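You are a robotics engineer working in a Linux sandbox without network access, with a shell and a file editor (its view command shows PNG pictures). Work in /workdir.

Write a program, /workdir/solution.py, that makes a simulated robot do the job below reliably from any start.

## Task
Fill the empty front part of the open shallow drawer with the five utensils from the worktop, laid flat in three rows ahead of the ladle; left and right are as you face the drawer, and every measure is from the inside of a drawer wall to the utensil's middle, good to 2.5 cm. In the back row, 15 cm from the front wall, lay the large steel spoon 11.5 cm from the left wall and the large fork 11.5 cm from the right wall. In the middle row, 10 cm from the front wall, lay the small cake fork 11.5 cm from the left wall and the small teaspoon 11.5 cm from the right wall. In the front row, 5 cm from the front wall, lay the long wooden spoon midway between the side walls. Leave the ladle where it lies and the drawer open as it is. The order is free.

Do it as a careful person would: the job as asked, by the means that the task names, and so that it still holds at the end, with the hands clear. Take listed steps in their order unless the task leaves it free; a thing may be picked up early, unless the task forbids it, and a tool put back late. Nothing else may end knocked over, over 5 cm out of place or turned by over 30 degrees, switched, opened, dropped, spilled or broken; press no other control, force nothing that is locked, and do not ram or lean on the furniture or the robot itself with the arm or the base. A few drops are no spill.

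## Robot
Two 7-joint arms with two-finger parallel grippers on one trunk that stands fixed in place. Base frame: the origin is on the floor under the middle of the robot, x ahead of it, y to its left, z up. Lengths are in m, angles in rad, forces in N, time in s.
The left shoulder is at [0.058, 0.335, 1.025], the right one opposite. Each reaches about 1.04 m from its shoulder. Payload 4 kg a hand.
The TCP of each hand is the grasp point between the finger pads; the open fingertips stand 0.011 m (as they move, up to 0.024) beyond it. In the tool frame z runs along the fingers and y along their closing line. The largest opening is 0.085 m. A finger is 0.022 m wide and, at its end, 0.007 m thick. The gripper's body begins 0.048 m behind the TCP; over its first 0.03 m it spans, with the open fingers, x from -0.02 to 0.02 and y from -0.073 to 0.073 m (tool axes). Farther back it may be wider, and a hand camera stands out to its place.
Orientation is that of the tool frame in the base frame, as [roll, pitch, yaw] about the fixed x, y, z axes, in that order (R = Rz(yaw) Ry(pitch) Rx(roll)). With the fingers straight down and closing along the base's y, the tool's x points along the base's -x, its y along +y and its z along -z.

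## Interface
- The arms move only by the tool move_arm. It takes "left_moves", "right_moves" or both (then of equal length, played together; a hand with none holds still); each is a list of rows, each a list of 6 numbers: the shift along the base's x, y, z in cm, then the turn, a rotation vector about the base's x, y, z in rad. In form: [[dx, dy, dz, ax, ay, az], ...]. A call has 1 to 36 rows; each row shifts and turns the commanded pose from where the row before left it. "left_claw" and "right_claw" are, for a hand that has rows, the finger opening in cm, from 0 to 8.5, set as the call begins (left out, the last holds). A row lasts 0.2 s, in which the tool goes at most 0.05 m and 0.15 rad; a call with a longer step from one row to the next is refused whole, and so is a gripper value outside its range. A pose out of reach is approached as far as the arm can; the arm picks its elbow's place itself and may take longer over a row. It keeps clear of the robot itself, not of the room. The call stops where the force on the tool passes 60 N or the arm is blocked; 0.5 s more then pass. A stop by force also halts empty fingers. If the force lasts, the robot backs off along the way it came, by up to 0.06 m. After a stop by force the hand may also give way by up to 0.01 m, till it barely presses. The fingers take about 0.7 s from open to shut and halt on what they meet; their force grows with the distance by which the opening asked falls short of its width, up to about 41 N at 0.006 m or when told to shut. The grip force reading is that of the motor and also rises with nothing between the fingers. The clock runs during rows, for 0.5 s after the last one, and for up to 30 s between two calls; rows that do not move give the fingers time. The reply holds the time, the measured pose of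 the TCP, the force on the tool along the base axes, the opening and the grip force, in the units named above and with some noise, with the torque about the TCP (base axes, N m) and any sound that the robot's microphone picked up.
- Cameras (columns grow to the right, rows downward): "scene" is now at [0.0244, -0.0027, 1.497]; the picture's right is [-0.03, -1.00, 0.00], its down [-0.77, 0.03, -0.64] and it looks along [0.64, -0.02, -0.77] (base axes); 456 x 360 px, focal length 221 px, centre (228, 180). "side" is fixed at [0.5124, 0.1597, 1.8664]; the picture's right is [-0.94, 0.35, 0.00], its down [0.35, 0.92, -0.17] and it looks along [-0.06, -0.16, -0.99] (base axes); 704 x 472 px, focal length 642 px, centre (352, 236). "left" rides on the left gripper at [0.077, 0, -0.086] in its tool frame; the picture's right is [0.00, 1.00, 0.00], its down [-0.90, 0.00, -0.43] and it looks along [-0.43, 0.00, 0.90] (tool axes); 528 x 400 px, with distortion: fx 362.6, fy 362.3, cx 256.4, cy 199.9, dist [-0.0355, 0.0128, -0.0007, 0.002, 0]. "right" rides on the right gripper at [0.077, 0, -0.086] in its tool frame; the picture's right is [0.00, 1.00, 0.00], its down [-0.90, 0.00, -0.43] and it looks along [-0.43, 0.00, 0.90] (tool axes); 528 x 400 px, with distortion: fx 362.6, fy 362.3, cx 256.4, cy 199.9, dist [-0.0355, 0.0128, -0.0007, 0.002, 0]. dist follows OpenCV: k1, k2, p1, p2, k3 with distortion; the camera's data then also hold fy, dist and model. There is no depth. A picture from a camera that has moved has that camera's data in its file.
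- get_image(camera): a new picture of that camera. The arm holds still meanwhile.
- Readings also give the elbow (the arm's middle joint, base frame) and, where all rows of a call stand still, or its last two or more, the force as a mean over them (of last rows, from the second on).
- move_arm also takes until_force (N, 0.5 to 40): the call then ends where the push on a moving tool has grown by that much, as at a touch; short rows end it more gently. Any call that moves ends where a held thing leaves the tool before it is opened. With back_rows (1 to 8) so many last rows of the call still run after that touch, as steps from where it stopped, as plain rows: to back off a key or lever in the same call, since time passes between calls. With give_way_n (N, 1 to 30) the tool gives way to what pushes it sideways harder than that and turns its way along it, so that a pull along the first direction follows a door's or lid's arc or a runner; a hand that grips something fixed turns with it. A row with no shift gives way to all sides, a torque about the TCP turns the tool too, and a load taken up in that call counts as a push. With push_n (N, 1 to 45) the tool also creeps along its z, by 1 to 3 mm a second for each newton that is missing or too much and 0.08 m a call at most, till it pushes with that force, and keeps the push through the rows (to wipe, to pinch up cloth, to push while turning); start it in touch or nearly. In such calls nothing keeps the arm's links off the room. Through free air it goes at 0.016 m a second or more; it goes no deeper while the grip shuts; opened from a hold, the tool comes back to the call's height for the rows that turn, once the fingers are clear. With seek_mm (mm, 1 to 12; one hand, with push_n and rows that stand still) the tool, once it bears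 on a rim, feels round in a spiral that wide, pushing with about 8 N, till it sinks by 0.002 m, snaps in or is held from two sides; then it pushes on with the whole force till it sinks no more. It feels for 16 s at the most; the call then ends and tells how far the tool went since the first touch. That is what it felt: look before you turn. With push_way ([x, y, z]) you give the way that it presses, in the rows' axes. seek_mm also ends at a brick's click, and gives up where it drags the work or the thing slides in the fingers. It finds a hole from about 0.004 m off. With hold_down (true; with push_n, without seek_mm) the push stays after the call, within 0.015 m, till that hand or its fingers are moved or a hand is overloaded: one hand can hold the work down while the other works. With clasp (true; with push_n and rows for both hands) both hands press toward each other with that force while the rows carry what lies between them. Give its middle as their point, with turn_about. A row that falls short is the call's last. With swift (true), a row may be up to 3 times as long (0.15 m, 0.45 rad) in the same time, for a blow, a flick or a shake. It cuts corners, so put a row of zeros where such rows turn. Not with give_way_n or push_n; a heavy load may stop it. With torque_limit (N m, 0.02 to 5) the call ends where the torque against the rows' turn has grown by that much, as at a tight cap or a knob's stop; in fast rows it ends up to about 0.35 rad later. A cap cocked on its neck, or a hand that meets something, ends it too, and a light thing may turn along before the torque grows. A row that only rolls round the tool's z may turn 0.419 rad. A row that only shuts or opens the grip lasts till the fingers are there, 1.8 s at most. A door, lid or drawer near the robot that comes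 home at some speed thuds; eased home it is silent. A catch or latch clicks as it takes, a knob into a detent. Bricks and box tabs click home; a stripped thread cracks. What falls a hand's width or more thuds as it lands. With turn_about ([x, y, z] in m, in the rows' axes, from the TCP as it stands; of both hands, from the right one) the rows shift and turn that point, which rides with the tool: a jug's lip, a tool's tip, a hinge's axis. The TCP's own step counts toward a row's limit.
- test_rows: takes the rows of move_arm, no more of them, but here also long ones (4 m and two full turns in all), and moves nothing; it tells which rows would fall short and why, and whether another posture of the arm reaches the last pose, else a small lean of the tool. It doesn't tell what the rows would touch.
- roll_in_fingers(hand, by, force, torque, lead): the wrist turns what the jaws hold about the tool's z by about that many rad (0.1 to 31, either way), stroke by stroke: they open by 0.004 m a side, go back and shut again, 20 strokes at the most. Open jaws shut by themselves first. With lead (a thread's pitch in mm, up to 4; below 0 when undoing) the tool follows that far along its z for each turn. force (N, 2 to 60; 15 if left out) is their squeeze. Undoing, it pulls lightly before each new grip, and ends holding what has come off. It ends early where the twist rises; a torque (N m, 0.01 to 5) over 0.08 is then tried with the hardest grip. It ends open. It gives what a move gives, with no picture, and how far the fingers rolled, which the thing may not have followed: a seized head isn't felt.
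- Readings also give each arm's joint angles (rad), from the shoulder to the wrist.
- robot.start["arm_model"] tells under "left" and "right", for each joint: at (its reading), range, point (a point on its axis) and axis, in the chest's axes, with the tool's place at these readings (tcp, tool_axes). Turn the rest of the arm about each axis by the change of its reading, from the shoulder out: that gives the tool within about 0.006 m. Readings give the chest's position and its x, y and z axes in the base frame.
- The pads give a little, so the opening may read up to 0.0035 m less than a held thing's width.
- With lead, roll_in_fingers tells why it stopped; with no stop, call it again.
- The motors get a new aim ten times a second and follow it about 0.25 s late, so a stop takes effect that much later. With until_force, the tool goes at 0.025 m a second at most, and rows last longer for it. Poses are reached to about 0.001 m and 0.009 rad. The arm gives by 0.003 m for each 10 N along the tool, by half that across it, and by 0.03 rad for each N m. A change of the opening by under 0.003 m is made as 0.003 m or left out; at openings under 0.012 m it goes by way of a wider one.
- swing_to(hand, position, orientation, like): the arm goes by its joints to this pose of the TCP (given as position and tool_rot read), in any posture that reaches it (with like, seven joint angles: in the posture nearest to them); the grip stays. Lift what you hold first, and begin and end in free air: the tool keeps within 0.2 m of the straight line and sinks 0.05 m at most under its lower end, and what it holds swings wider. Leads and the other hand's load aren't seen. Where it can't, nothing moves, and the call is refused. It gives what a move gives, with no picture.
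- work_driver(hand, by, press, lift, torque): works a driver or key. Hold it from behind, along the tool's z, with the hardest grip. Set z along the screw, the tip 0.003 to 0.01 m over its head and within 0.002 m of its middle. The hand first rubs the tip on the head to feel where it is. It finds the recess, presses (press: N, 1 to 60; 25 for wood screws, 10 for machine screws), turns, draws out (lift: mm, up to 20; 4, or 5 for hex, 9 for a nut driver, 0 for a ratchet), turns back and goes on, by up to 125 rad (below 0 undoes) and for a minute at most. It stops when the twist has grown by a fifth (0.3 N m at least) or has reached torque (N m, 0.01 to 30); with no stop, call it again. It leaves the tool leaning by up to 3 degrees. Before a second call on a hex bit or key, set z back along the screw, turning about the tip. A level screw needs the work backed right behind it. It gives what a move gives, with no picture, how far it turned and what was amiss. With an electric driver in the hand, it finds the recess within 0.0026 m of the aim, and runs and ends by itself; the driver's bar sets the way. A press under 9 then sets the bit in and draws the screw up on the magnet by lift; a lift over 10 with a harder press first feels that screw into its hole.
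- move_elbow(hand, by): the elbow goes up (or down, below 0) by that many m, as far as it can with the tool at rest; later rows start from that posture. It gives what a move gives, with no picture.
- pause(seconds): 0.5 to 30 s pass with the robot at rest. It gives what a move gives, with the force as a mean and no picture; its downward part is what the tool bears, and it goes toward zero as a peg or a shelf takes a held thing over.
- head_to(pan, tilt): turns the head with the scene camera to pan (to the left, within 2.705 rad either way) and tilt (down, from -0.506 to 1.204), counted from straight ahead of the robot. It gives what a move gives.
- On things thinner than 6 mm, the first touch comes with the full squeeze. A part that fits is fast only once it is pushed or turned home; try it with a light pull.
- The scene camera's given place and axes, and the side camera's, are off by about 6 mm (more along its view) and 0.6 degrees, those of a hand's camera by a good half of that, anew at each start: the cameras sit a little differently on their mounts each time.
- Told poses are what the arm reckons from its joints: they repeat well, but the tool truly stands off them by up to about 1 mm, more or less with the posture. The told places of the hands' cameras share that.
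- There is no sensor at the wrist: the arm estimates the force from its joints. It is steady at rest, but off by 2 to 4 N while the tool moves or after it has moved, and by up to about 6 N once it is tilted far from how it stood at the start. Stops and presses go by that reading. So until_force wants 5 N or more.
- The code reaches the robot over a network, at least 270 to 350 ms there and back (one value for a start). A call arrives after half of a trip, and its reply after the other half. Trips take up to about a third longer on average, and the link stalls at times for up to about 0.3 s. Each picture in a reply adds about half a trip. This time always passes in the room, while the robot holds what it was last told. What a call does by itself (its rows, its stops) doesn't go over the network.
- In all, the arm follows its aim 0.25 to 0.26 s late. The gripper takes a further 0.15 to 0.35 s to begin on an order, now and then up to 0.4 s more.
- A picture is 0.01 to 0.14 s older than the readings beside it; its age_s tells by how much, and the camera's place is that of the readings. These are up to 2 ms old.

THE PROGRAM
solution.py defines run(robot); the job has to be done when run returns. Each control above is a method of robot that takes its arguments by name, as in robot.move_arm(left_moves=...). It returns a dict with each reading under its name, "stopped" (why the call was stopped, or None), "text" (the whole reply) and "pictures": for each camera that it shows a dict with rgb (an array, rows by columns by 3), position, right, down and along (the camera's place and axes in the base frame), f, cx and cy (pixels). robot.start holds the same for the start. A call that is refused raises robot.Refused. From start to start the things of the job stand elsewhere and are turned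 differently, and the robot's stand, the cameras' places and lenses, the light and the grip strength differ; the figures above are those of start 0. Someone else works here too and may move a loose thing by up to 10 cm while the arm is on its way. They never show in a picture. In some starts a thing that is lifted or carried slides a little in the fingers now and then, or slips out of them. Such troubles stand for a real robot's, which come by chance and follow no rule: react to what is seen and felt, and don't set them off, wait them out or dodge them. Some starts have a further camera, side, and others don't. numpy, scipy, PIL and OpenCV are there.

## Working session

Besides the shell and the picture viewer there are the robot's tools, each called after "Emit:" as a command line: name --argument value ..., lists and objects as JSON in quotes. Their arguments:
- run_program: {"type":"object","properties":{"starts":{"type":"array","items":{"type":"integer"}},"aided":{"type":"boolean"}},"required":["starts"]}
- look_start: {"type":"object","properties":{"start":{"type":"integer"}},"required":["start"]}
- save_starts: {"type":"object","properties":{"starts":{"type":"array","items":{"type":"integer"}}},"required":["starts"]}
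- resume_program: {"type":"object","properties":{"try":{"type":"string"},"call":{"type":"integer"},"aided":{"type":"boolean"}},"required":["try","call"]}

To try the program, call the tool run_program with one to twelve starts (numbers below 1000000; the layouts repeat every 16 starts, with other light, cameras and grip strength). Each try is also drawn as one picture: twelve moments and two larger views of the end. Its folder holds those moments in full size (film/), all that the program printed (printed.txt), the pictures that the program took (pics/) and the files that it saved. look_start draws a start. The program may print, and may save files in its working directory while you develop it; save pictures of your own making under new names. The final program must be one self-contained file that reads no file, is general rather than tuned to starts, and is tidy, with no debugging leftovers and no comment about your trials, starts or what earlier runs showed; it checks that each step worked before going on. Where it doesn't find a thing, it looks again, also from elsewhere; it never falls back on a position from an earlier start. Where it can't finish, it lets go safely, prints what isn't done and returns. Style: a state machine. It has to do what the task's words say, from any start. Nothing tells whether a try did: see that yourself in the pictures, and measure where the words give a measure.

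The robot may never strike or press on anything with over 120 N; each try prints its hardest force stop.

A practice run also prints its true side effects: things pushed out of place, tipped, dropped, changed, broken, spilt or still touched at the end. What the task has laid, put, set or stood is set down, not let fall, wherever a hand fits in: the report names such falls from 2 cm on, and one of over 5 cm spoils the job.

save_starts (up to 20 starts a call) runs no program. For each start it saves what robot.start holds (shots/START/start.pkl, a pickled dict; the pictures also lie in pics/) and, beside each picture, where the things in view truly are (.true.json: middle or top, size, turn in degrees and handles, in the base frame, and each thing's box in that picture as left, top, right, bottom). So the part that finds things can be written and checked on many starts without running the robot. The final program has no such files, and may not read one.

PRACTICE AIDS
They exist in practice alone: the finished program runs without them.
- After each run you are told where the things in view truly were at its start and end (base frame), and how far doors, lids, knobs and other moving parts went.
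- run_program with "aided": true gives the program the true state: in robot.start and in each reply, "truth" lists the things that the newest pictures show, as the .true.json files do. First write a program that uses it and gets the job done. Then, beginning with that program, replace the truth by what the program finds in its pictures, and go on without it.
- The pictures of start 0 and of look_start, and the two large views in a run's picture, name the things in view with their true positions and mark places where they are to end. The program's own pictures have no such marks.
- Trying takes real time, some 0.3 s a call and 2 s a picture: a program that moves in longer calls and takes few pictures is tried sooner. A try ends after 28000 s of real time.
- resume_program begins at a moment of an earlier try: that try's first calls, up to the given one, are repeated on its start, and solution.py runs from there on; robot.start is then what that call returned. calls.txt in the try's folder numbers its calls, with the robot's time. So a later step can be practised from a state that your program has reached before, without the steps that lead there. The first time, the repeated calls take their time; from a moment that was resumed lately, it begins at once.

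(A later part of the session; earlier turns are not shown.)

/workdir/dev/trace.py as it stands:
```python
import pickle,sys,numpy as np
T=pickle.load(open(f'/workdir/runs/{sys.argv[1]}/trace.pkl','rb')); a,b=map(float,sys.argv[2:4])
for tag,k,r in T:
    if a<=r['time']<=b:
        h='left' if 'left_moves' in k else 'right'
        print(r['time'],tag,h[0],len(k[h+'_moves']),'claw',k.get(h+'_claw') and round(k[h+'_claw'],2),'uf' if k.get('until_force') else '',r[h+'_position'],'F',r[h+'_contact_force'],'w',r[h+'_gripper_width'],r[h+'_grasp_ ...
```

Emit:
run_program --starts '[208,209,210,211,212,213,214,215,316,317,318,319]' --aided false

```text
start 208: the program ran to its end; ended at 283 s after 136 calls; force stops 0; side effects: none; picture: runs/023_start208/film.png
truly, at the start (base frame, m): spoon middle [0.549, 0.116, 0.905], turned -90.0 degrees; pan unit drawer top [0.493, 0.002, 0.764], turned -90.0 degrees; fork middle [0.643, 0.142, 0.905], turned -90.0 degrees; cake fork middle [0.559, -0.132, 0.905], turned -90.0 degrees; teaspoon middle [0.63, -0.12, 0.905], turned -90.0 degrees; wooden spoon middle [0.71, 0.0, 0.908], turned -90.0 degrees; dishwasher power button middle [0.494, -0.303, 0.818], slid to -0.0 (shut 0.0, open 0.004); dishwasher dial middle [0.485, -0.402, 0.818], turned to 0.0 degrees (shut 0.0, open 120.0); utensil drawer middle [0.45, 0.002, 0.784], slid to 0.26 (shut 0.0, open 0.384)
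truly, at the end (base frame, m): spoon middle [0.407, 0.115, 0.769], turned -91.0 degrees; pan unit drawer top [0.493, 0.002, 0.764], turned -90.0 degrees; fork middle [0.408, -0.109, 0.769], turned -90.0 degrees; cake fork middle [0.357, 0.11, 0.769], turned -90.0 degrees; teaspoon middle [0.357, -0.111, 0.769], turned -90.0 degrees; wooden spoon middle [0.308, 0.002, 0.772], turned -90.0 degrees; cooker oven dial middle [0.122, 0.582, 0.842], turned to -0.0 degrees (shut 0.0, open 260.0); dishwasher dial middle [0.485, -0.402, 0.818], turned to 0.0 degrees (shut 0.0, open 120.0)
truly, parts that move: dishwasher power button slides from 0 (shut) to 4 (open) mm: -0 at the start, -0 to -0 on the way, -0 at the end; dishwasher dial turns from 0 (shut) to 120 (open) degrees: 0 at the start, 0 to 0 on the way, 0 at the end; utensil drawer slides from 0 (shut) to 384 (open) mm: 260 at the start, 260 to 260 on the way, 260 at the end; cooker oven dial turns from 0 (shut) to 260 (open) degrees: -0 at the start, -0 to -0 on the way, -0 at the end; foil drawer slides from 0 (shut) to 384 (open) mm: 0 at the start, 0 to 0 on the way, 0 at the end
All five utensils are laid.

start 209: the program ran to its end; ended at 305 s after 137 calls; force stops 0; side effects: none; picture: runs/023_start209/film.png
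truly, at the start (base frame, m): spoon middle [0.616, 0.179, 0.905], turned -90.0 degrees; pan unit drawer top [0.543, -0.048, 0.764], turned -90.0 degrees; fork middle [0.685, 0.15, 0.905], turned -90.0 degrees; cake fork middle [0.6, -0.17, 0.905], turned -90.0 degrees; teaspoon middle [0.7, -0.109, 0.905], turned -90.0 degrees; wooden spoon middle [0.756, -0.08, 0.908], turned -90.0 degrees; dishwasher power button middle [0.544, -0.353, 0.818], slid to -0.0 (shut 0.0, open 0.004); cooker oven dial middle [0.172, 0.532, 0.842], turned to -0.0 degrees (shut 0.0, open 260.0); ladle middle [0.543, -0.114, 0.801], turned -90.0 degrees; dishwasher dial middle [0.535, -0.452, 0.818], turned to 0.0 degrees (shut 0.0, open 120.0); utensil drawer middle [0.5, -0.048, 0.784], slid to 0.26 (shut 0.0, open 0.384); coffee maker middle [0.39, 0.913, 1.069], turned -90.0 degrees
truly, at the end (base frame, m): spoon middle [0.457, 0.065, 0.769], turned -90.0 degrees; pan unit drawer top [0.543, -0.048, 0.764], turned -90.0 degrees; fork middle [0.462, -0.157, 0.769], turned -89.0 degrees; cake fork middle [0.408, 0.062, 0.769], turned -90.0 degrees; teaspoon middle [0.408, -0.16, 0.769], turned -90.0 degrees; wooden spoon middle [0.358, -0.047, 0.772], turned -90.0 degrees; cooker oven dial middle [0.172, 0.532, 0.842], turned to -0.0 degrees (shut 0.0, open 260.0); dishwasher dial middle [0.535, -0.452, 0.818], turned to 0.0 degrees (shut 0.0, open 120.0); dishwasher power button middle [0.544, -0.353, 0.818], slid to -0.0 (shut 0.0, open 0.004)
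truly, parts that move: dishwasher power button slides from 0 (shut) to 4 (open) mm: -0 at the start, -0 to -0 on the way, -0 at the end; cooker oven dial turns from 0 (shut) to 260 (open) degrees: -0 at the start, -0 to -0 on the way, -0 at the end; dishwasher dial turns from 0 (shut) to 120 (open) degrees: 0 at the start, 0 to 0 on the way, 0 at the end; utensil drawer slides from 0 (shut) to 384 (open) mm: 260 at the start, 260 to 260 on the way, 260 at the end; foil drawer slides from 0 (shut) to 384 (open) mm: 0 at the start, 0 to 0 on the way, 0 at the end; pan cupboard door turns from 0 (shut) to 100 (open) degrees: 0 at the start, 0 to 0 on the way, 0 at the end
SET_DOWN: the utensil slipped out of the fingers
All five utensils are laid.

start 210: the program ran to its end; ended at 293 s after 143 calls; force stops 0; side effects: none; picture: runs/023_start210/film.png
truly, at the start (base frame, m): spoon middle [0.555, 0.256, 0.905], turned -90.0 degrees; pan unit drawer top [0.493, 0.002, 0.764], turned -90.0 degrees; fork middle [0.653, 0.213, 0.905], turned -90.0 degrees; cake fork middle [0.559, -0.037, 0.905], turned -90.0 degrees; teaspoon middle [0.648, -0.062, 0.905], turned -90.0 degrees; wooden spoon middle [0.716, 0.066, 0.908], turned -90.0 degrees; utensil drawer middle [0.45, 0.002, 0.784], slid to 0.26 (shut 0.0, open 0.384); dishwasher power button middle [0.494, -0.303, 0.818], slid to -0.0 (shut 0.0, open 0.004)
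truly, at the end (base frame, m): spoon middle [0.407, 0.116, 0.769], turned -90.0 degrees; pan unit drawer top [0.493, 0.002, 0.764], turned -90.0 degrees; fork middle [0.408, -0.109, 0.769], turned -90.0 degrees; cake fork middle [0.357, 0.11, 0.769], turned -90.0 degrees; teaspoon middle [0.357, -0.113, 0.769], turned -91.0 degrees; wooden spoon middle [0.309, 0.001, 0.772], turned -90.0 degrees; cooker oven dial middle [0.122, 0.582, 0.842], turned to -0.0 degrees (shut 0.0, open 260.0); dishwasher dial middle [0.485, -0.402, 0.818], turned to 0.0 degrees (shut 0.0, open 120.0)
truly, parts that move: utensil drawer slides from 0 (shut) to 384 (open) mm: 260 at the start, 259.8 to 260 on the way, 259.8 at the end; dishwasher power button slides from 0 (shut) to 4 (open) mm: -0 at the start, -0 to -0 on the way, -0 at the end; dishwasher dial turns from 0 (shut) to 120 (open) degrees: 0 at the start, 0 to 0 on the way, 0 at the end; cooker oven dial turns from 0 (shut) to 260 (open) degrees: -0 at the start, -0 to -0 on the way, -0 at the end; foil drawer slides from 0 (shut) to 384 (open) mm: 0 at the start, 0 to 0 on the way, 0 at the end
The spoon is not where it was seen.
All five utensils are laid.

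start 211: the program ran to its end; ended at 308 s after 144 calls; force stops 0; side effects: none; picture: runs/023_start211/film.png
truly, at the start (base frame, m): spoon middle [0.549, 0.155, 0.905], turned -90.0 degrees; pan unit drawer top [0.493, 0.001, 0.764], turned -90.0 degrees; fork middle [0.625, 0.145, 0.905], turned -90.0 degrees; cake fork middle [0.532, -0.115, 0.905], turned -90.0 degrees; teaspoon middle [0.643, -0.091, 0.905], turned -90.0 degrees; wooden spoon middle [0.715, 0.015, 0.908], turned -90.0 degrees; dishwasher power button middle [0.494, -0.303, 0.818], slid to -0.0 (shut 0.0, open 0.004); utensil drawer middle [0.45, 0.001, 0.784], slid to 0.26 (shut 0.0, open 0.384)
truly, at the end (base frame, m): spoon middle [0.405, 0.113, 0.769], turned -90.0 degrees; pan unit drawer top [0.493, 0.001, 0.764], turned -90.0 degrees; fork middle [0.406, -0.109, 0.769], turned -90.0 degrees; cake fork middle [0.357, 0.11, 0.769], turned -90.0 degrees; teaspoon middle [0.355, -0.113, 0.769], turned -90.0 degrees; wooden spoon middle [0.306, 0.003, 0.772], turned -90.0 degrees; dishwasher dial middle [0.485, -0.402, 0.818], turned to 0.0 degrees (shut 0.0, open 120.0); dishwasher power button middle [0.494, -0.303, 0.818], slid to -0.0 (shut 0.0, open 0.004)
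truly, parts that move: dishwasher power button slides from 0 (shut) to 4 (open) mm: -0 at the start, -0 to -0 on the way, -0 at the end; utensil drawer slides from 0 (shut) to 384 (open) mm: 260 at the start, 260 to 260 on the way, 260 at the end; dishwasher dial turns from 0 (shut) to 120 (open) degrees: 0 at the start, 0 to 0 on the way, 0 at the end; cooker oven dial turns from 0 (shut) to 260 (open) degrees: -0 at the start, -0 to -0 on the way, -0 at the end; foil drawer slides from 0 (shut) to 384 (open) mm: 0 at the start, 0 to 0 on the way, 0 at the end
All five utensils are laid.

start 212: the program ran to its end; ended at 300 s after 144 calls; force stops 0; side effects: none; picture: runs/023_start212/film.png
truly, at the start (base frame, m): spoon middle [0.598, 0.138, 0.905], turned -90.0 degrees; pan unit drawer top [0.543, 0.001, 0.764], turned -90.0 degrees; fork middle [0.687, 0.205, 0.905], turned -90.0 degrees; cake fork middle [0.592, -0.069, 0.905], turned -90.0 degrees; teaspoon middle [0.694, -0.075, 0.905], turned -90.0 degrees; wooden spoon middle [0.749, 0.066, 0.908], turned -90.0 degrees; ladle middle [0.543, -0.092, 0.801], turned -90.0 degrees; dishwasher power button middle [0.544, -0.303, 0.818], slid to -0.0 (shut 0.0, open 0.004); utensil drawer middle [0.5, 0.001, 0.784], slid to 0.26 (shut 0.0, open 0.384); dishwasher dial middle [0.535, -0.402, 0.818], turned to 0.0 degrees (shut 0.0, open 120.0)
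truly, at the end (base frame, m): spoon middle [0.458, 0.113, 0.769], turned -91.0 degrees; pan unit drawer top [0.543, 0.001, 0.764], turned -90.0 degrees; fork middle [0.456, -0.11, 0.769], turned -91.0 degrees; cake fork middle [0.409, 0.108, 0.769], turned -91.0 degrees; teaspoon middle [0.406, -0.113, 0.769], turned -91.0 degrees; wooden spoon middle [0.357, 0.001, 0.772], turned -90.0 degrees; cooker oven dial middle [0.172, 0.582, 0.842], turned to -0.0 degrees (shut 0.0, open 260.0); dishwasher dial middle [0.535, -0.402, 0.818], turned to 0.0 degrees (shut 0.0, open 120.0)
truly, parts that move: dishwasher power button slides from 0 (shut) to 4 (open) mm: -0 at the start, -0 to -0 on the way, -0 at the end; utensil drawer slides from 0 (shut) to 384 (open) mm: 260 at the start, 260 to 260 on the way, 260 at the end; dishwasher dial turns from 0 (shut) to 120 (open) degrees: 0 at the start, 0 to 0 on the way, 0 at the end; cooker oven dial turns from 0 (shut) to 260 (open) degrees: -0 at the start, -0 to -0 on the way, -0 at the end; cooker front right knob turns from 180 (shut) to 0 (open) degrees: 180 at the start, 180 to 180 on the way, 180 at the end; foil drawer slides from 0 (shut) to 384 (open) mm: 0 at the start, 0 to 0 on the way, 0 at the end
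The cake fork is not where it was seen.
The cake fork is not where it was seen.
All five utensils are laid.

start 213: the program ran to its end; ended at 352 s after 166 calls; force stops 0; side effects: none; picture: runs/023_start213/film.png
truly, at the start (base frame, m): spoon middle [0.553, 0.18, 0.905], turned -90.0 degrees; pan unit drawer top [0.493, -0.049, 0.764], turned -90.0 degrees; fork middle [0.624, 0.115, 0.905], turned -90.0 degrees; cake fork middle [0.55, -0.17, 0.905], turned -90.0 degrees; teaspoon middle [0.627, -0.22, 0.905], turned -90.0 degrees; wooden spoon middle [0.682, -0.031, 0.908], turned -90.0 degrees; utensil drawer middle [0.45, -0.049, 0.784], slid to 0.26 (shut 0.0, open 0.384); dishwasher power button middle [0.494, -0.353, 0.818], slid to -0.0 (shut 0.0, open 0.004); dishwasher dial middle [0.485, -0.452, 0.818], turned to 0.0 degrees (shut 0.0, open 120.0)
truly, at the end (base frame, m): spoon middle [0.407, 0.066, 0.769], turned -89.0 degrees; pan unit drawer top [0.493, -0.049, 0.764], turned -90.0 degrees; fork middle [0.408, -0.16, 0.769], turned -91.0 degrees; cake fork middle [0.36, 0.06, 0.769], turned -90.0 degrees; teaspoon middle [0.359, -0.167, 0.769], turned -92.0 degrees; wooden spoon middle [0.309, -0.047, 0.772], turned -90.0 degrees; cooker oven dial middle [0.122, 0.532, 0.842], turned to -0.0 degrees (shut 0.0, open 260.0); dishwasher dial middle [0.485, -0.452, 0.818], turned to 0.0 degrees (shut 0.0, open 120.0); cooker front right knob middle [0.007, 0.532, 0.842], turned to 180.0 degrees (shut 180.0, open 0.0)
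truly, parts that move: utensil drawer slides from 0 (shut) to 384 (open) mm: 260 at the start, 260 to 260 on the way, 260 at the end; dishwasher power button slides from 0 (shut) to 4 (open) mm: -0 at the start, -0 to -0 on the way, -0 at the end; dishwasher dial turns from 0 (shut) to 120 (open) degrees: 0 at the start, 0 to 0 on the way, 0 at the end; cooker oven dial turns from 0 (shut) to 260 (open) degrees: -0 at the start, -0 to -0 on the way, -0 at the end; cooker front right knob turns from 180 (shut) to 0 (open) degrees: 180 at the start, 180 to 180 on the way, 180 at the end; foil drawer slides from 0 (shut) to 384 (open) mm: 0 at the start, 0 to 0 on the way, 0 at the end
The fork is not where it was seen.
All five utensils are laid.

start 214: the program ran to its end; ended at 246 s after 116 calls; force stops 0; side effects: none; picture: runs/023_start214/film.png
truly, at the start (base frame, m): spoon middle [0.498, 0.2, 0.905], turned -90.0 degrees; pan unit drawer top [0.443, -0.049, 0.764], turned -90.0 degrees; fork middle [0.56, 0.134, 0.905], turned -90.0 degrees; cake fork middle [0.48, -0.122, 0.905], turned -90.0 degrees; teaspoon middle [0.579, -0.114, 0.905], turned -90.0 degrees; wooden spoon middle [0.63, 0.002, 0.908], turned -90.0 degrees; utensil drawer middle [0.4, -0.049, 0.784], slid to 0.26 (shut 0.0, open 0.384); dishwasher power button middle [0.444, -0.353, 0.818], slid to -0.0 (shut 0.0, open 0.004)
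truly, at the end (base frame, m): spoon middle [0.356, 0.065, 0.769], turned -91.0 degrees; pan unit drawer top [0.443, -0.049, 0.764], turned -90.0 degrees; fork middle [0.354, -0.159, 0.769], turned -90.0 degrees; cake fork middle [0.308, 0.062, 0.769], turned -91.0 degrees; teaspoon middle [0.306, -0.16, 0.769], turned -91.0 degrees; wooden spoon middle [0.257, -0.046, 0.772], turned -90.0 degrees; dishwasher dial middle [0.435, -0.452, 0.818], turned to 0.0 degrees (shut 0.0, open 120.0); dishwasher power button middle [0.444, -0.353, 0.818], slid to -0.0 (shut 0.0, open 0.004)
truly, parts that move: utensil drawer slides from 0 (shut) to 384 (open) mm: 260 at the start, 260 to 260 on the way, 260 at the end; dishwasher power button slides from 0 (shut) to 4 (open) mm: -0 at the start, -0 to -0 on the way, -0 at the end; dishwasher dial turns from 0 (shut) to 120 (open) degrees: 0 at the start, 0 to 0 on the way, 0 at the end; foil drawer slides from 0 (shut) to 384 (open) mm: 0 at the start, 0 to 0 on the way, 0 at the end
All five utensils are laid.

start 215: the program ran to its end; ended at 416 s after 200 calls; force stops 0; side effects: teaspoon tipped; picture: runs/023_start215/film.png
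truly, at the start (base frame, m): spoon middle [0.536, 0.278, 0.905], turned -90.0 degrees; pan unit drawer top [0.493, 0.051, 0.764], turned -90.0 degrees; fork middle [0.616, 0.28, 0.905], turned -90.0 degrees; cake fork middle [0.55, -0.07, 0.905], turned -90.0 degrees; teaspoon middle [0.622, -0.088, 0.905], turned -90.0 degrees; wooden spoon middle [0.715, 0.057, 0.908], turned -90.0 degrees; utensil drawer middle [0.45, 0.051, 0.784], slid to 0.26 (shut 0.0, open 0.384); dishwasher power button middle [0.494, -0.253, 0.818], slid to -0.0 (shut 0.0, open 0.004)
truly, at the end (base frame, m): spoon middle [0.404, 0.162, 0.769], turned -89.0 degrees; pan unit drawer top [0.493, 0.051, 0.764], turned -90.0 degrees; fork middle [0.407, -0.062, 0.769], turned -89.0 degrees; cake fork middle [0.355, 0.158, 0.769], turned -90.0 degrees; teaspoon middle [0.361, -0.063, 0.768], turned -93.0 degrees; wooden spoon middle [0.308, 0.049, 0.772], turned -90.0 degrees; cooker oven dial middle [0.122, 0.632, 0.842], turned to -0.0 degrees (shut 0.0, open 260.0); dishwasher dial middle [0.485, -0.352, 0.818], turned to 0.0 degrees (shut 0.0, open 120.0); cooker front right knob middle [0.007, 0.632, 0.842], turned to 180.0 degrees (shut 180.0, open 0.0)
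truly, parts that move: utensil drawer slides from 0 (shut) to 384 (open) mm: 260 at the start, 260 to 260 on the way, 260 at the end; dishwasher power button slides from 0 (shut) to 4 (open) mm: -0 at the start, -0 to -0 on the way, -0 at the end; cooker oven dial turns from 0 (shut) to 260 (open) degrees: -0 at the start, -0 to -0 on the way, -0 at the end; cooker front right knob turns from 180 (shut) to 0 (open) degrees: 180 at the start, 180 to 180 on the way, 180 at the end; dishwasher dial turns from 0 (shut) to 120 (open) degrees: 0 at the start, 0 to 0 on the way, 0 at the end; foil drawer slides from 0 (shut) to 384 (open) mm: 0 at the start, 0 to 0 on the way, 0 at the end
SET_DOWN: the utensil slipped out of the fingers
CARRY: the utensil slipped out of the fingers
CARRY: the utensil slipped out of the fingers
The wooden spoon is not where it was seen.
CARRY: the utensil slipped out of the fingers
All five utensils are laid.

start 316: the program ran to its end; ended at 371 s after 173 calls; force stops 0; side effects: none; picture: runs/023_start316/film.png
truly, at the start (base frame, m): spoon middle [0.514, 0.23, 0.905], turned -90.0 degrees; pan unit drawer top [0.443, 0.001, 0.764], turned -90.0 degrees; fork middle [0.584, 0.198, 0.905], turned -90.0 degrees; cake fork middle [0.5, -0.12, 0.905], turned -90.0 degrees; teaspoon middle [0.596, -0.169, 0.905], turned -90.0 degrees; wooden spoon middle [0.674, -0.02, 0.908], turned -90.0 degrees; dishwasher dial middle [0.435, -0.402, 0.818], turned to 0.0 degrees (shut 0.0, open 120.0); utensil drawer middle [0.4, 0.001, 0.784], slid to 0.26 (shut 0.0, open 0.384)
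truly, at the end (base frame, m): spoon middle [0.358, 0.115, 0.769], turned -91.0 degrees; pan unit drawer top [0.444, 0.001, 0.764], turned -90.0 degrees; fork middle [0.359, -0.11, 0.769], turned -90.0 degrees; cake fork middle [0.309, 0.111, 0.769], turned -90.0 degrees; teaspoon middle [0.31, -0.112, 0.769], turned -91.0 degrees; wooden spoon middle [0.26, 0.002, 0.772], turned -90.0 degrees; dishwasher dial middle [0.435, -0.402, 0.818], turned to 0.0 degrees (shut 0.0, open 120.0)
truly, parts that move: dishwasher dial turns from 0 (shut) to 120 (open) degrees: 0 at the start, 0 to 0 on the way, 0 at the end; utensil drawer slides from 0 (shut) to 384 (open) mm: 260 at the start, 258.7 to 260 on the way, 258.7 at the end; cooker oven dial turns from 0 (shut) to 260 (open) degrees: -0 at the start, -0 to -0 on the way, -0 at the end; foil drawer slides from 0 (shut) to 384 (open) mm: 0 at the start, 0 to 0 on the way, 0 at the end; dishwasher power button slides from 0 (shut) to 4 (open) mm: -0 at the start, -0 to -0 on the way, -0 at the end
All five utensils are laid.

start 317: the program ran to its end; ended at 288 s after 138 calls; force stops 0; side effects: none; picture: runs/023_start317/film.png
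truly, at the start (base frame, m): spoon middle [0.567, 0.178, 0.905], turned -90.0 degrees; pan unit drawer top [0.493, 0.051, 0.764], turned -90.0 degrees; fork middle [0.649, 0.233, 0.905], turned -90.0 degrees; cake fork middle [0.578, -0.157, 0.905], turned -90.0 degrees; teaspoon middle [0.635, -0.106, 0.905], turned -90.0 degrees; wooden spoon middle [0.726, -0.034, 0.908], turned -90.0 degrees; dishwasher power button middle [0.494, -0.253, 0.818], slid to -0.0 (shut 0.0, open 0.004); dishwasher dial middle [0.485, -0.352, 0.818], turned to 0.0 degrees (shut 0.0, open 120.0); ladle middle [0.493, 0.111, 0.801], turned -90.0 degrees; utensil drawer middle [0.45, 0.051, 0.784], slid to 0.26 (shut 0.0, open 0.384)
truly, at the end (base frame, m): spoon middle [0.406, 0.166, 0.769], turned -92.0 degrees; pan unit drawer top [0.493, 0.051, 0.764], turned -90.0 degrees; fork middle [0.407, -0.058, 0.769], turned -90.0 degrees; cake fork middle [0.355, 0.158, 0.769], turned -90.0 degrees; teaspoon middle [0.357, -0.065, 0.769], turned -90.0 degrees; wooden spoon middle [0.307, 0.049, 0.772], turned -90.0 degrees; cooker oven dial middle [0.122, 0.632, 0.842], turned to 0.0 degrees (shut 0.0, open 260.0); dishwasher dial middle [0.485, -0.352, 0.818], turned to 0.0 degrees (shut 0.0, open 120.0); dishwasher power button middle [0.494, -0.253, 0.818], slid to -0.0 (shut 0.0, open 0.004)
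truly, parts that move: dishwasher power button slides from 0 (shut) to 4 (open) mm: -0 at the start, -0 to -0 on the way, -0 at the end; dishwasher dial turns from 0 (shut) to 120 (open) degrees: 0 at the start, 0 to 0 on the way, 0 at the end; utensil drawer slides from 0 (shut) to 384 (open) mm: 260 at the start, 260 to 260 on the way, 260 at the end; cooker oven dial turns from 0 (shut) to 260 (open) degrees: 0 at the start, 0 to 0 on the way, 0 at the end; foil drawer slides from 0 (shut) to 384 (open) mm: 0 at the start, 0 to 0 on the way, 0 at the end
The spoon is not where it was seen.
All five utensils are laid.

start 318: the program ran to its end; ended at 277 s after 132 calls; force stops 0; side effects: none; picture: runs/023_start318/film.png
truly, at the start (base frame, m): spoon middle [0.486, 0.217, 0.905], turned -90.0 degrees; pan unit drawer top [0.443, -0.049, 0.764], turned -90.0 degrees; fork middle [0.561, 0.179, 0.905], turned -90.0 degrees; cake fork middle [0.474, -0.148, 0.905], turned -90.0 degrees; teaspoon middle [0.566, -0.195, 0.905], turned -90.0 degrees; wooden spoon middle [0.647, -0.09, 0.908], turned -90.0 degrees; utensil drawer middle [0.4, -0.049, 0.784], slid to 0.26 (shut 0.0, open 0.384); ladle middle [0.443, -0.01, 0.801], turned -90.0 degrees; dishwasher power button middle [0.444, -0.353, 0.818], slid to -0.0 (shut 0.0, open 0.004)
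truly, at the end (base frame, m): spoon middle [0.358, 0.065, 0.769], turned -90.0 degrees; pan unit drawer top [0.443, -0.049, 0.764], turned -90.0 degrees; fork middle [0.359, -0.16, 0.769], turned -90.0 degrees; cake fork middle [0.308, 0.058, 0.769], turned -90.0 degrees; teaspoon middle [0.309, -0.163, 0.769], turned -91.0 degrees; wooden spoon middle [0.259, -0.049, 0.772], turned -90.0 degrees; dishwasher dial middle [0.435, -0.452, 0.818], turned to 0.0 degrees (shut 0.0, open 120.0); cooker front right knob middle [-0.043, 0.532, 0.842], turned to 180.0 degrees (shut 180.0, open 0.0)
truly, parts that move: utensil drawer slides from 0 (shut) to 384 (open) mm: 260 at the start, 260 to 260 on the way, 260 at the end; dishwasher power button slides from 0 (shut) to 4 (open) mm: -0 at the start, -0 to -0 on the way, -0 at the end; cooker front right knob turns from 180 (shut) to 0 (open) degrees: 180 at the start, 180 to 180 on the way, 180 at the end; dishwasher dial turns from 0 (shut) to 120 (open) degrees: 0 at the start, 0 to 0 on the way, 0 at the end; foil drawer slides from 0 (shut) to 384 (open) mm: 0 at the start, 0 to 0 on the way, 0 at the end
All five utensils are laid.

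start 319: the program ran to its end; ended at 814 s after 405 calls; force stops 0; side effects: none; picture: runs/023_start319/film.png
truly, at the start (base frame, m): spoon middle [0.583, 0.194, 0.905], turned -90.0 degrees; pan unit drawer top [0.543, 0.051, 0.764], turned -90.0 degrees; fork middle [0.666, 0.254, 0.905], turned -90.0 degrees; cake fork middle [0.6, -0.07, 0.905], turned -90.0 degrees; teaspoon middle [0.664, -0.117, 0.905], turned -90.0 degrees; wooden spoon middle [0.733, -0.028, 0.908], turned -90.0 degrees; dishwasher power button middle [0.544, -0.253, 0.818], slid to -0.0 (shut 0.0, open 0.004); ladle middle [0.543, -0.028, 0.801], turned -90.0 degrees; dishwasher dial middle [0.535, -0.352, 0.818], turned to 0.0 degrees (shut 0.0, open 120.0); utensil drawer middle [0.5, 0.051, 0.784], slid to 0.26 (shut 0.0, open 0.384)
truly, at the end (base frame, m): spoon middle [0.47, 0.163, 0.769], turned -92.0 degrees; pan unit drawer top [0.565, 0.051, 0.764], turned -90.0 degrees; fork middle [0.478, -0.065, 0.769], turned -92.0 degrees; cake fork middle [0.425, 0.164, 0.769], turned -90.0 degrees; teaspoon middle [0.428, -0.063, 0.769], turned -90.0 degrees; wooden spoon middle [0.374, 0.05, 0.772], turned -90.0 degrees; cooker oven dial middle [0.172, 0.632, 0.842], turned to -0.0 degrees (shut 0.0, open 260.0); cooker front right knob middle [0.057, 0.632, 0.842], turned to 180.0 degrees (shut 180.0, open 0.0)
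truly, parts that move: dishwasher power button slides from 0 (shut) to 4 (open) mm: -0 at the start, -0 to -0 on the way, -0 at the end; dishwasher dial turns from 0 (shut) to 120 (open) degrees: 0 at the start, 0 to 0 on the way, 0 at the end; utensil drawer slides from 0 (shut) to 384 (open) mm: 260 at the start, 238.4 to 260 on the way, 238.4 at the end; cooker oven dial turns from 0 (shut) to 260 (open) degrees: -0 at the start, -0 to -0 on the way, -0 at the end; cooker front right knob turns from 180 (shut) to 0 (open) degrees: 180 at the start, 180 to 180 on the way, 180 at the end; foil drawer slides from 0 (shut) to 384 (open) mm: 0 at the start, 0 to 0 on the way, 0 at the end
The grip on the spoon failed.
CARRY: the utensil slipped out of the fingers
CARRY: the utensil slipped out of the fingers
SET_DOWN: the utensil slipped out of the fingers
All five utensils are laid.
```

```bash
cd /workdir; python3 dev/summ.py 023; grep -v "approach\|near \|carry" runs/023_start319/notes.txt | grep -v "^      pic" | cut -c1-140 | sed -n 1,75p
```

```text
023_start208 ok spoo ok fork ok cake ok teas ok wood ok wood
023_start209 ok spoo slip R fork? S fork(155,-108,-89) ok cake ok teas ok wood ok wood
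023_start210 nearNone ok spoo ok fork ok cake ok teas ok wood ok wood
023_start211 ok spoo ok fork ok cake ok teas ok wood ok wood
023_start212 ok spoo ok fork nearNone nearNone ok cake ok teas ok wood ok wood
023_start213 ok spoo nearNone S fork(295,128,-84) ok fork ok cake ok teas ok wood ok wood
023_start214 ok spoo ok fork ok cake ok teas ok wood
023_start215 ok spoo slip R fork? S fork(153,-111,-89) ok cake slip R teas(285,-43,-102) slip R teas(296,-47,-106) S teas(297,-46,-106) ok teas nearNone S wood(503,-51,-89) ok wood slip R wood? S wood(249,-43,-90) ok wood
023_start316 ok spoo ok fork ok cake ok teas ok wood ok wood SLIDE SLIDE ok spoo
023_start317 nearNone ok spoo ok fork ok cake ok teas ok wood ok wood
023_start318 ok spoo ok fork ok cake ok teas ok wood ok wood
023_start319 ok spoo ok fork ok cake SLIDE SLIDE SLIDE MISS spoo SLIDE ok spoo ok cake ok teas SLIDE ok fork ok wood ok wood SLIDE ok wood slip R fork(134,-116,-90) slip R fork(131,-119,-87) slip R fork(140,-112,-97) ok fork ok cake ok wood ok teas
  32.1 find_drawer: [0.307, 0.0512, -0.0, 0.7657, 0.9017, 0.2216]
  43.0 survey:
  64.5 grip:spoon left s=0.063 open=0.056 w=0.0375 pick=[-91.   0.   0.] place=[-90.   8.   0.] cost=0.1 dz=2
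  78.1 set_down:spoon
  82.0 check:spoon
  97.4 grip:fork left s=0.06 open=0.042 w=0.0240 pick=[-90.   0.   0.] place=[-90.   8.   0.] cost=0.2 dz=0
 111.7 set_down:fork
 115.8 check:fork
 137.1 grip:cake fork right s=0.047 open=0.036 w=0.0183 pick=[90.  0.  0.] place=[90.  0.  0.] cost=-0.2 dz=-0
 150.5 set_down:cake fork
 154.7 check:cake fork
 182.7 slide:spoon
 204.8 slide:spoon
   swing left
 236.7 slide:spoon
 257.4 grip:spoon left s=0.053 open=0.055 w=0.0555 pick=[-78.   0.  16.] place=[-90.   8.  16.] cost=5.7 dz=9
 277.0 slide:spoon
 295.0 grip:spoon left s=0.063 open=0.056 w=0.0375 pick=[-80.   0.   0.] place=[-90.   8.   0.] cost=-0.1 dz=2
 305.5 set_down:spoon
 309.7 check:spoon
 323.4 grip:cake fork left s=0.047 open=0.036 w=0.0183 pick=[-84.   0.   0.] place=[-90.   0.   0.] cost=-0.6 dz=0
 333.9 set_down:cake fork
 338.1 check:cake fork
 358.2 grip:teaspoon right s=0.044 open=0.044 w=0.0255 pick=[90.  0.  0.] place=[90.  0.  0.] cost=-0.1 dz=1
 372.0 set_down:teaspoon
 375.6 check:teaspoon
 395.9 slide:fork
 415.0 grip:fork right s=0.06 open=0.042 w=0.0240 pick=[91.  0.  0.] place=[90. -8.  0.] cost=4.0 dz=1
 425.1 set_down:fork
 429.1 check:fork
 445.4 grip:wooden spoon right s=0.03 open=0.031 w=0.0108 pick=[90. -8.  8.] place=[90. -8.  8.] cost=1.3 dz=-2 STAGE
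 456.6 set_down:wooden spoon
 459.6 check:wooden spoon
 476.5 grip:wooden spoon right s=0.03 open=0.031 w=0.0117 pick=[90. 16.  0.] place=[90. 16.  0.] cost=3.1 dz=-4
 489.7 set_down:wooden spoon
 494.0 check:wooden spoon
 505.2 inspect:wooden spoon [0.3233, 0.0512, -0.0, 0.7657, 0.9017, 0.2202]
 529.6 slide:wooden spoon
 550.7 grip:wooden spoon left s=0.03 open=0.031 w=0.0111 pick=[-91. -20.   0.] place=[-90. -20.   0.] cost=5.8 dz=-5 STAGE
 564.5 set_down:wooden spoon
 568.1 check:wooden spoon
 592.9 grip:fork right s=0.06 open=0.039 w=0.0240 pick=[90.  0.  0.] place=[90. -8.  0.] cost=-0.1 dz=-0
   stop 594.2 stopped in row 2 (right hand): the held thing left the tool; the commanded pose is now the
 598.2 recover:fork [0.3207, 0.0512, -0.0, 0.7657, 0.9017, 0.2069]
 613.5 grip:fork right s=0.06 open=0.039 w=0.0240 pick=[90.  0.  0.] place=[ 90. -16.   0.] cost=3.5 dz=0
   stop 615.0 stopped in row 2 (right hand): the held thing left the tool; the commanded pose is now the
 618.8 recover:fork [0.323, 0.0512, -0.0, 0.7657, 0.9017, 0.2052]
 634.3 grip:fork right s=0.06 open=0.039 w=0.0240 pick=[93.  0. -8.] place=[ 90. -16.  -8.] cost=5.2 dz=0
   stop 639.6 stopped in row 10 (right hand): the held thing left the tool; the commanded pose is now th
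 639.6 set_down:fork
 644.4 recover:fork [0.3233, 0.0512, -0.0, 0.7657, 0.9017, 0.2046]
 659.1 grip:fork right s=0.06 open=0.039 w=0.0240 pick=[83.  0.  8.] place=[ 90. -16.   8.] cost=5.5 dz=-0
 670.1 set_down:fork
 674.3 check:fork
 694.0 grip:cake fork left s=0.047 open=0.036 w=0.0183 pick=[-90.   0.   0.] place=[-90.   0.   0.] cost=-0.6 dz=-0
 704.1 set_down:cake fork
 707.8 check:cake fork
 738.0 grip:wooden spoon left s=0.03 open=0.031 w=0.0117 pick=[-90. -16.   0.] place=[-90. -16.   0.] cost=3.1 dz=-4
 751.3 set_down:wooden spoon
 755.6 check:wooden spoon
 766.8 inspect:wooden spoon [0.3273, 0.0512, -0.0, 0.7657, 0.9017, 0.2012]
 782.6 grip:teaspoon right s=0.052 open=0.044 w=0.0255 pick=[91.  0.  0.] place=[90.  0.  0.] cost=0.1 dz=1
 792.6 set_down:teaspoon
 796.3 check:teaspoon
 807.6 inspect:teaspoon [0.3283, 0.0512, -0.0, 0.7657, 0.9017, 0.2002]
 813.7 finish:teaspoon
```

```bash
cd /workdir; awk '/check:cake fork/{f=1} f' runs/023_start215/notes.txt | cut -c1-150 | head -32; echo ------; awk '/set_down:fork/{f=1} f' runs/023_start319/notes.txt | cut -c1-190 | head -42
```

```text
 156.8 check:cake fork
      pic 16: ~wood(462,7,-89) 0.92; fork(153,-110,-89) 0.73; teas(368,-137,-90) 0.58
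      near 17: ~teas(368,-139,-90) 0.71
 166.4 approach:teaspoon
 173.2 grip:teaspoon right s=0.044 open=0.044 w=0.0255 pick=[90.  0.  0.] place=[90.  0.  0.] cost=-0.1 dz=3
   stop 177.1 stopped in row 9 (right hand): the held thing left the tool; the commanded pose is now the
 177.1 carry:teaspoon w=0.0000
      pic 18: ~spoo(148,112,-89) 0.90; fork(150,-111,-89) 0.66; ~cake(99,108,-90) 0.63; teas(285,-43,-102) 0.47
 180.2 recover:teaspoon [0.2568, 0.0488, 0.0056, 0.7638, 0.8998, 0.2234]
      pic 19: spoo(148,112,-89) 0.88; teas(285,-43,-102) 0.64; fork(150,-110,-89) 0.59; ~wood(458,7,-90) 0.58; cake(99,109,-90) 0.53
      near 20: ~teas(284,-43,-102) 0.65
 188.6 approach:teaspoon
 195.9 grip:teaspoon right s=0.044 open=0.044 w=0.0255 pick=[78.  0.  0.] place=[90.  0.  0.] cost=-0.2 dz=3
   stop 197.9 stopped in row 1 (right hand): the held thing left the tool; the commanded pose is now the
 197.9 carry:teaspoon w=0.0000
      pic 21: ~spoo(148,112,-89) 0.90; fork(150,-110,-89) 0.64; teas(296,-47,-106) 0.44; ~wood(227,-52,-90) 0.40
 201.2 recover:teaspoon [0.2571, 0.0488, 0.0056, 0.7638, 0.8998, 0.2231]
      pic 22: ~spoo(148,112,-89) 0.91; ~wood(459,7,-90) 0.66; ~fork(150,-107,-88) 0.61; cake(99,108,-90) 0.56; teas(297,-47,-106) 0.39
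      pic 23: fork(150,-111,-89) 0.75; ~teas(297,-47,-106) 0.46
      pic 24: ~spoo(148,112,-89) 0.92; fork(150,-111,-88) 0.76; cake(99,109,-90) 0.69; ~wood(458,7,-90) 0.60; teas(296,-46,-106) 0.41
      pic 25: wood(459,6,-90) 0.90; ~spoo(148,112,-89) 0.83; teas(297,-46,-105) 0.37
      pic 26: spoo(146,108,-90) 0.92; ~wood(457,1,-90) 0.85; cake(96,106,-91) 0.57
      pic 27: ~teas(297,-47,-106) 0.53; ~wood(459,-3,-90) 0.35
      pic 28: ~spoo(148,112,-89) 0.93; fork(149,-111,-89) 0.65; ~wood(459,7,-90) 0.62; teas(297,-46,-106) 0.45
 242.0 search:teaspoon
      pic 29: spoo(148,112,-89) 0.85; fork(150,-111,-89) 0.64; ~wood(459,7,-90) 0.61; cake(99,109,-90) 0.53; teas(297,-46,-106) 0.44
      near 30: ~teas(296,-47,-106) 0.60
 250.0 approach:teaspoon
 257.0 grip:teaspoon right s=0.044 open=0.044 w=0.0260 pick=[74.  0.  0.] place=[90.  0.  0.] cost=-0.2 dz=2
 262.5 carry:teaspoon w=0.0253
 270.6 set_down:teaspoon
      pic 31: teas(104,-112,-93) 0.73; fork(150,-111,-89) 0.69
------
 111.7 set_down:fork
      pic 11: fork(150,-111,-90) 0.66
 115.8 check:fork
      pic 12: ~wood(425,-77,-90) 0.92; fork(149,-112,-90) 0.72; cake(292,-120,-90) 0.61; teas(356,-165,-89) 0.52
      near 13: ~cake(292,-117,-90) 0.77
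 130.1 approach:cake fork
 137.1 grip:cake fork right s=0.047 open=0.036 w=0.0183 pick=[90.  0.  0.] place=[90.  0.  0.] cost=-0.2 dz=-0
 142.7 carry:cake fork w=0.0183
 150.5 set_down:cake fork
      pic 14: spoo(199,84,-90) 0.84; cake(100,110,-90) 0.59
 154.7 check:cake fork
      pic 15: spoo(200,83,-91) 0.86; cake(101,108,-89) 0.56
 165.3 approach:spoon
 182.7 slide:spoon
      pic 16: spoo(190,83,-83) 0.87; cake(101,108,-90) 0.53
 189.5 approach:spoon
 204.8 slide:spoon
      pic 17: spoo(175,83,-91) 0.88; cake(101,108,-90) 0.49
   swing left
 221.1 approach:spoon
 236.7 slide:spoon
      pic 18: spoo(140,73,-80) 0.81; cake(101,108,-90) 0.56; wood(143,19,95) 0.32
      near 19: ~spoo(139,74,-78) 0.88
 246.1 approach:spoon
 257.4 grip:spoon left s=0.053 open=0.055 w=0.0555 pick=[-78.   0.  16.] place=[-90.   8.  16.] cost=5.7 dz=9
      pic 20: spoo(145,70,-80) 0.84; cake(107,108,-90) 0.50
 261.3 approach:spoon
 277.0 slide:spoon
      pic 21: spoo(107,57,-81) 0.78; cake(83,104,-82) 0.59
      near 22: ~spoo(107,58,-80) 0.86
 287.6 approach:spoon
 295.0 grip:spoon left s=0.063 open=0.056 w=0.0375 pick=[-80.   0.   0.] place=[-90.   8.   0.] cost=-0.1 dz=2
 297.8 carry:spoon w=0.0375
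 305.5 set_down:spoon
      pic 23: spoo(152,112,-92) 0.91; cake(86,105,-83) 0.53
 309.7 check:spoon
      pic 24: spoo(151,112,-92) 0.89; cake(86,104,-83) 0.60
      near 25: cake(86,104,-84) 0.72
 316.9 approach:cake fork
 323.4 grip:cake fork left s=0.047 open=0.036 w=0.0183 pick=[-84.   0.   0.] place=[-90.   0.   0.] cost=-0.6 dz=0
 325.9 carry:cake fork w=0.0183
 333.9 set_down:cake fork
```

```bash
cd /workdir; python3 dev/trace.py 023_start319 166 278 30 | grep -v "approach" | cut -c1-140; echo; awk '/check:cake fork/{f++} f>=2' runs/023_start319/notes.txt | grep "pic\|slide" | cut -c1-150 | head -14; python3 dev/trace.py 023_start319 380 396 30 | grep -v "approach" | cut -c1-140
```

```text
173.5 slide:spoon l 25 claw 0.0  [0.4916, 0.1341, 0.827] F [-0.3, 0.1, 0.7] w 0.0 28.0 
176.5 slide:spoon l 13 claw None uf [0.5068, 0.134, 0.7992] F [0.3, 1.1, 1.9] w 0.0 27.1 stopped in row 11 (left hand):
177.5 slide:spoon l 1 claw None  [0.5071, 0.1338, 0.7991] F [-1.3, 0.7, 7.0] w 0.0 27.1 
178.5 slide:spoon l 1 claw None  [0.5072, 0.1339, 0.7991] F [0.0, -0.1, 3.7] w 0.0 27.2 
181.7 slide:spoon l 12 claw None  [0.4462, 0.1344, 0.7982] F [1.7, 1.8, 0.6] w 0.0 28.3 
182.7 slide:spoon l 1 claw None  [0.4467, 0.135, 0.8104] F [-0.1, 1.1, -1.2] w 0.0 27.3 
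195.3 slide:spoon l 15 claw 0.0  [0.4719, 0.1907, 0.8261] F [0.1, 1.1, 0.0] w 0.0 28.9 
198.6 slide:spoon l 13 claw None uf [0.4845, 0.1911, 0.7928] F [-0.9, 1.2, 2.0] w 0.0 28.8 stopped in row 13 (left hand):
199.6 slide:spoon l 1 claw None  [0.4854, 0.1914, 0.7927] F [-1.9, 0.2, 7.3] w 0.0 28.5 
200.6 slide:spoon l 1 claw None  [0.4854, 0.1914, 0.7928] F [-0.9, 1.1, 3.0] w 0.0 28.4 
203.8 slide:spoon l 12 claw None  [0.4252, 0.1914, 0.792] F [1.1, 1.2, -1.0] w 0.0 28.7 
204.8 slide:spoon l 1 claw None  [0.4245, 0.1919, 0.8032] F [-0.4, 1.3, -0.1] w 0.0 28.7 
222.3 slide:spoon r 1 claw 8.5  [0.3001, -0.499, 1.1204] F [0.0, -0.9, 0.0] w 0.0852 0.1 
227.4 slide:spoon l 20 claw 0.0  [0.463, 0.1335, 0.8256] F [0.6, 0.8, -0.2] w 0.0 29.1 
230.6 slide:spoon l 13 claw None uf [0.4781, 0.1341, 0.7963] F [0.3, 0.4, 1.4] w 0.0 28.7 stopped in row 11 (left hand):
231.6 slide:spoon l 1 claw None  [0.4783, 0.134, 0.7961] F [0.0, 1.6, 5.7] w 0.0 28.7 
232.5 slide:spoon l 1 claw None  [0.4779, 0.134, 0.7962] F [1.2, 1.3, 2.9] w 0.0 28.6 
235.8 slide:spoon l 12 claw None  [0.4322, 0.1186, 0.7953] F [-0.2, 1.4, 0.6] w 0.0 29.2 
236.7 slide:spoon l 1 claw None  [0.4325, 0.1184, 0.8074] F [0.9, 0.9, -0.7] w 0.0 28.8 
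247.5 grip:spoon l 1 claw None  [0.455, 0.0787, 0.8034] F [0.2, -1.4, 0.4] w 0.0552 0.1 
249.7 grip:spoon l 8 claw None uf [0.4557, 0.0781, 0.786] F [-0.1, 0.0, 0.3] w 0.0552 0.5 stopped in row 7 (left hand): 
250.7 grip:spoon l 1 claw None  [0.4561, 0.078, 0.7859] F [-0.9, 0.9, 6.5] w 0.0555 1.1 
253.6 grip:spoon l 1 claw 0.0  [0.458, 0.0785, 0.7929] F [-2.0, 3.9, 21.2] w 0.0285 32.2 
255.2 grip:spoon l 1 claw None  [0.4583, 0.0777, 0.7967] F [-0.1, 2.3, 19.1] w 0.0 26.0 
257.4 grip:spoon l 1 claw 5.5  [0.4585, 0.0778, 0.7964] F [0.9, 0.1, 1.0] w 0.0555 0.0 
267.9 slide:spoon l 21 claw 0.0  [0.4511, 0.1216, 0.825] F [-0.1, 0.5, 0.7] w 0.0 28.8 
270.7 slide:spoon l 12 claw None uf [0.4523, 0.1205, 0.7967] F [-1.0, 0.7, 2.0] w 0.0 29.2 stopped in row 10 (left hand):
271.8 slide:spoon l 1 claw None  [0.4525, 0.1205, 0.7966] F [-2.2, 1.8, 7.0] w 0.0 28.6 
272.8 slide:spoon l 1 claw None  [0.4525, 0.1205, 0.7966] F [-1.2, 1.2, 3.3] w 0.0 28.9 
276.0 slide:spoon l 12 claw None  [0.4075, 0.1051, 0.7964] F [-0.2, 1.7, 3.1] w 0.0 28.7 
277.0 slide:spoon l 1 claw None  [0.4071, 0.1054, 0.8075] F [-0.2, 0.6, -0.1] w 0.0 28.4 

      pic 27: ~wood(424,-78,-89) 0.90; fork(162,-114,-89) 0.74; teas(356,-166,-89) 0.47
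 358.2 grip:teaspoon right s=0.044 open=0.044 w=0.0255 pick=[90.  0.  0.] place=[90.  0.  0.] cost=-0.1 dz=1
      pic 29: teas(98,-113,-89) 0.73; fork(161,-112,-89) 0.66; ~wood(248,-99,-92) 0.34
      pic 30: teas(98,-113,-89) 0.72; fork(161,-112,-89) 0.70
 395.9 slide:fork
      pic 31: teas(99,-113,-89) 0.71; fork(146,-84,-89) 0.66
 415.0 grip:fork right s=0.06 open=0.042 w=0.0240 pick=[91.  0.  0.] place=[90. -8.  0.] cost=4.0 dz=1
      pic 33: teas(101,-113,-89) 0.74; fork(150,-114,-90) 0.62; cake(13,-74,90) 0.34
      pic 34: ~fork(151,-115,-90) 0.87; wood(426,-78,-90) 0.83; ~spoo(158,111,-93) 0.82
 445.4 grip:wooden spoon right s=0.03 open=0.031 w=0.0108 pick=[90. -8.  8.] place=[90. -8.  8.] cost=1.3 dz=-2 STAGE
      pic 36: wood(276,-120,-90) 0.80; fork(150,-114,-90) 0.72; teas(102,-113,-89) 0.63; spoo(151,-20,88) 0.36
      pic 37: wood(276,-120,-90) 0.81; fork(150,-115,-90) 0.64; teas(102,-114,-88) 0.62; spoo(151,-21,88) 0.34
 476.5 grip:wooden spoon right s=0.03 open=0.031 w=0.0117 pick=[90. 16.  0.] place=[90. 16.  0.] cost=3.1 dz=-4
      pic 39: ~spoo(155,112,-92) 0.92; teas(102,-112,-89) 0.71; fork(150,-114,-90) 0.58; wood(51,1,-91) 0.53
386.9 slide:fork r 28 claw 0.0  [0.4681, -0.0602, 0.8251] F [0.3, 0.5, 0.7] w 0.0 27.6 
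389.8 slide:fork r 12 claw None uf [0.4687, -0.0608, 0.7965] F [-0.4, -0.6, 0.7] w 0.0 27.7 stopped in row 10 (right hand)
390.8 slide:fork r 1 claw None  [0.4688, -0.0608, 0.7965] F [-1.2, -1.5, 5.8] w 0.0 27.5 
391.8 slide:fork r 1 claw None  [0.4689, -0.0608, 0.7965] F [-0.5, -0.9, 2.4] w 0.0 27.1 
394.9 slide:fork r 12 claw None  [0.4535, -0.0309, 0.7964] F [-0.9, -1.3, 2.3] w 0.0 27.7 
395.9 slide:fork r 1 claw None  [0.4527, -0.031, 0.8073] F [-0.6, 0.0, -1.1] w 0.0 27.5 
```

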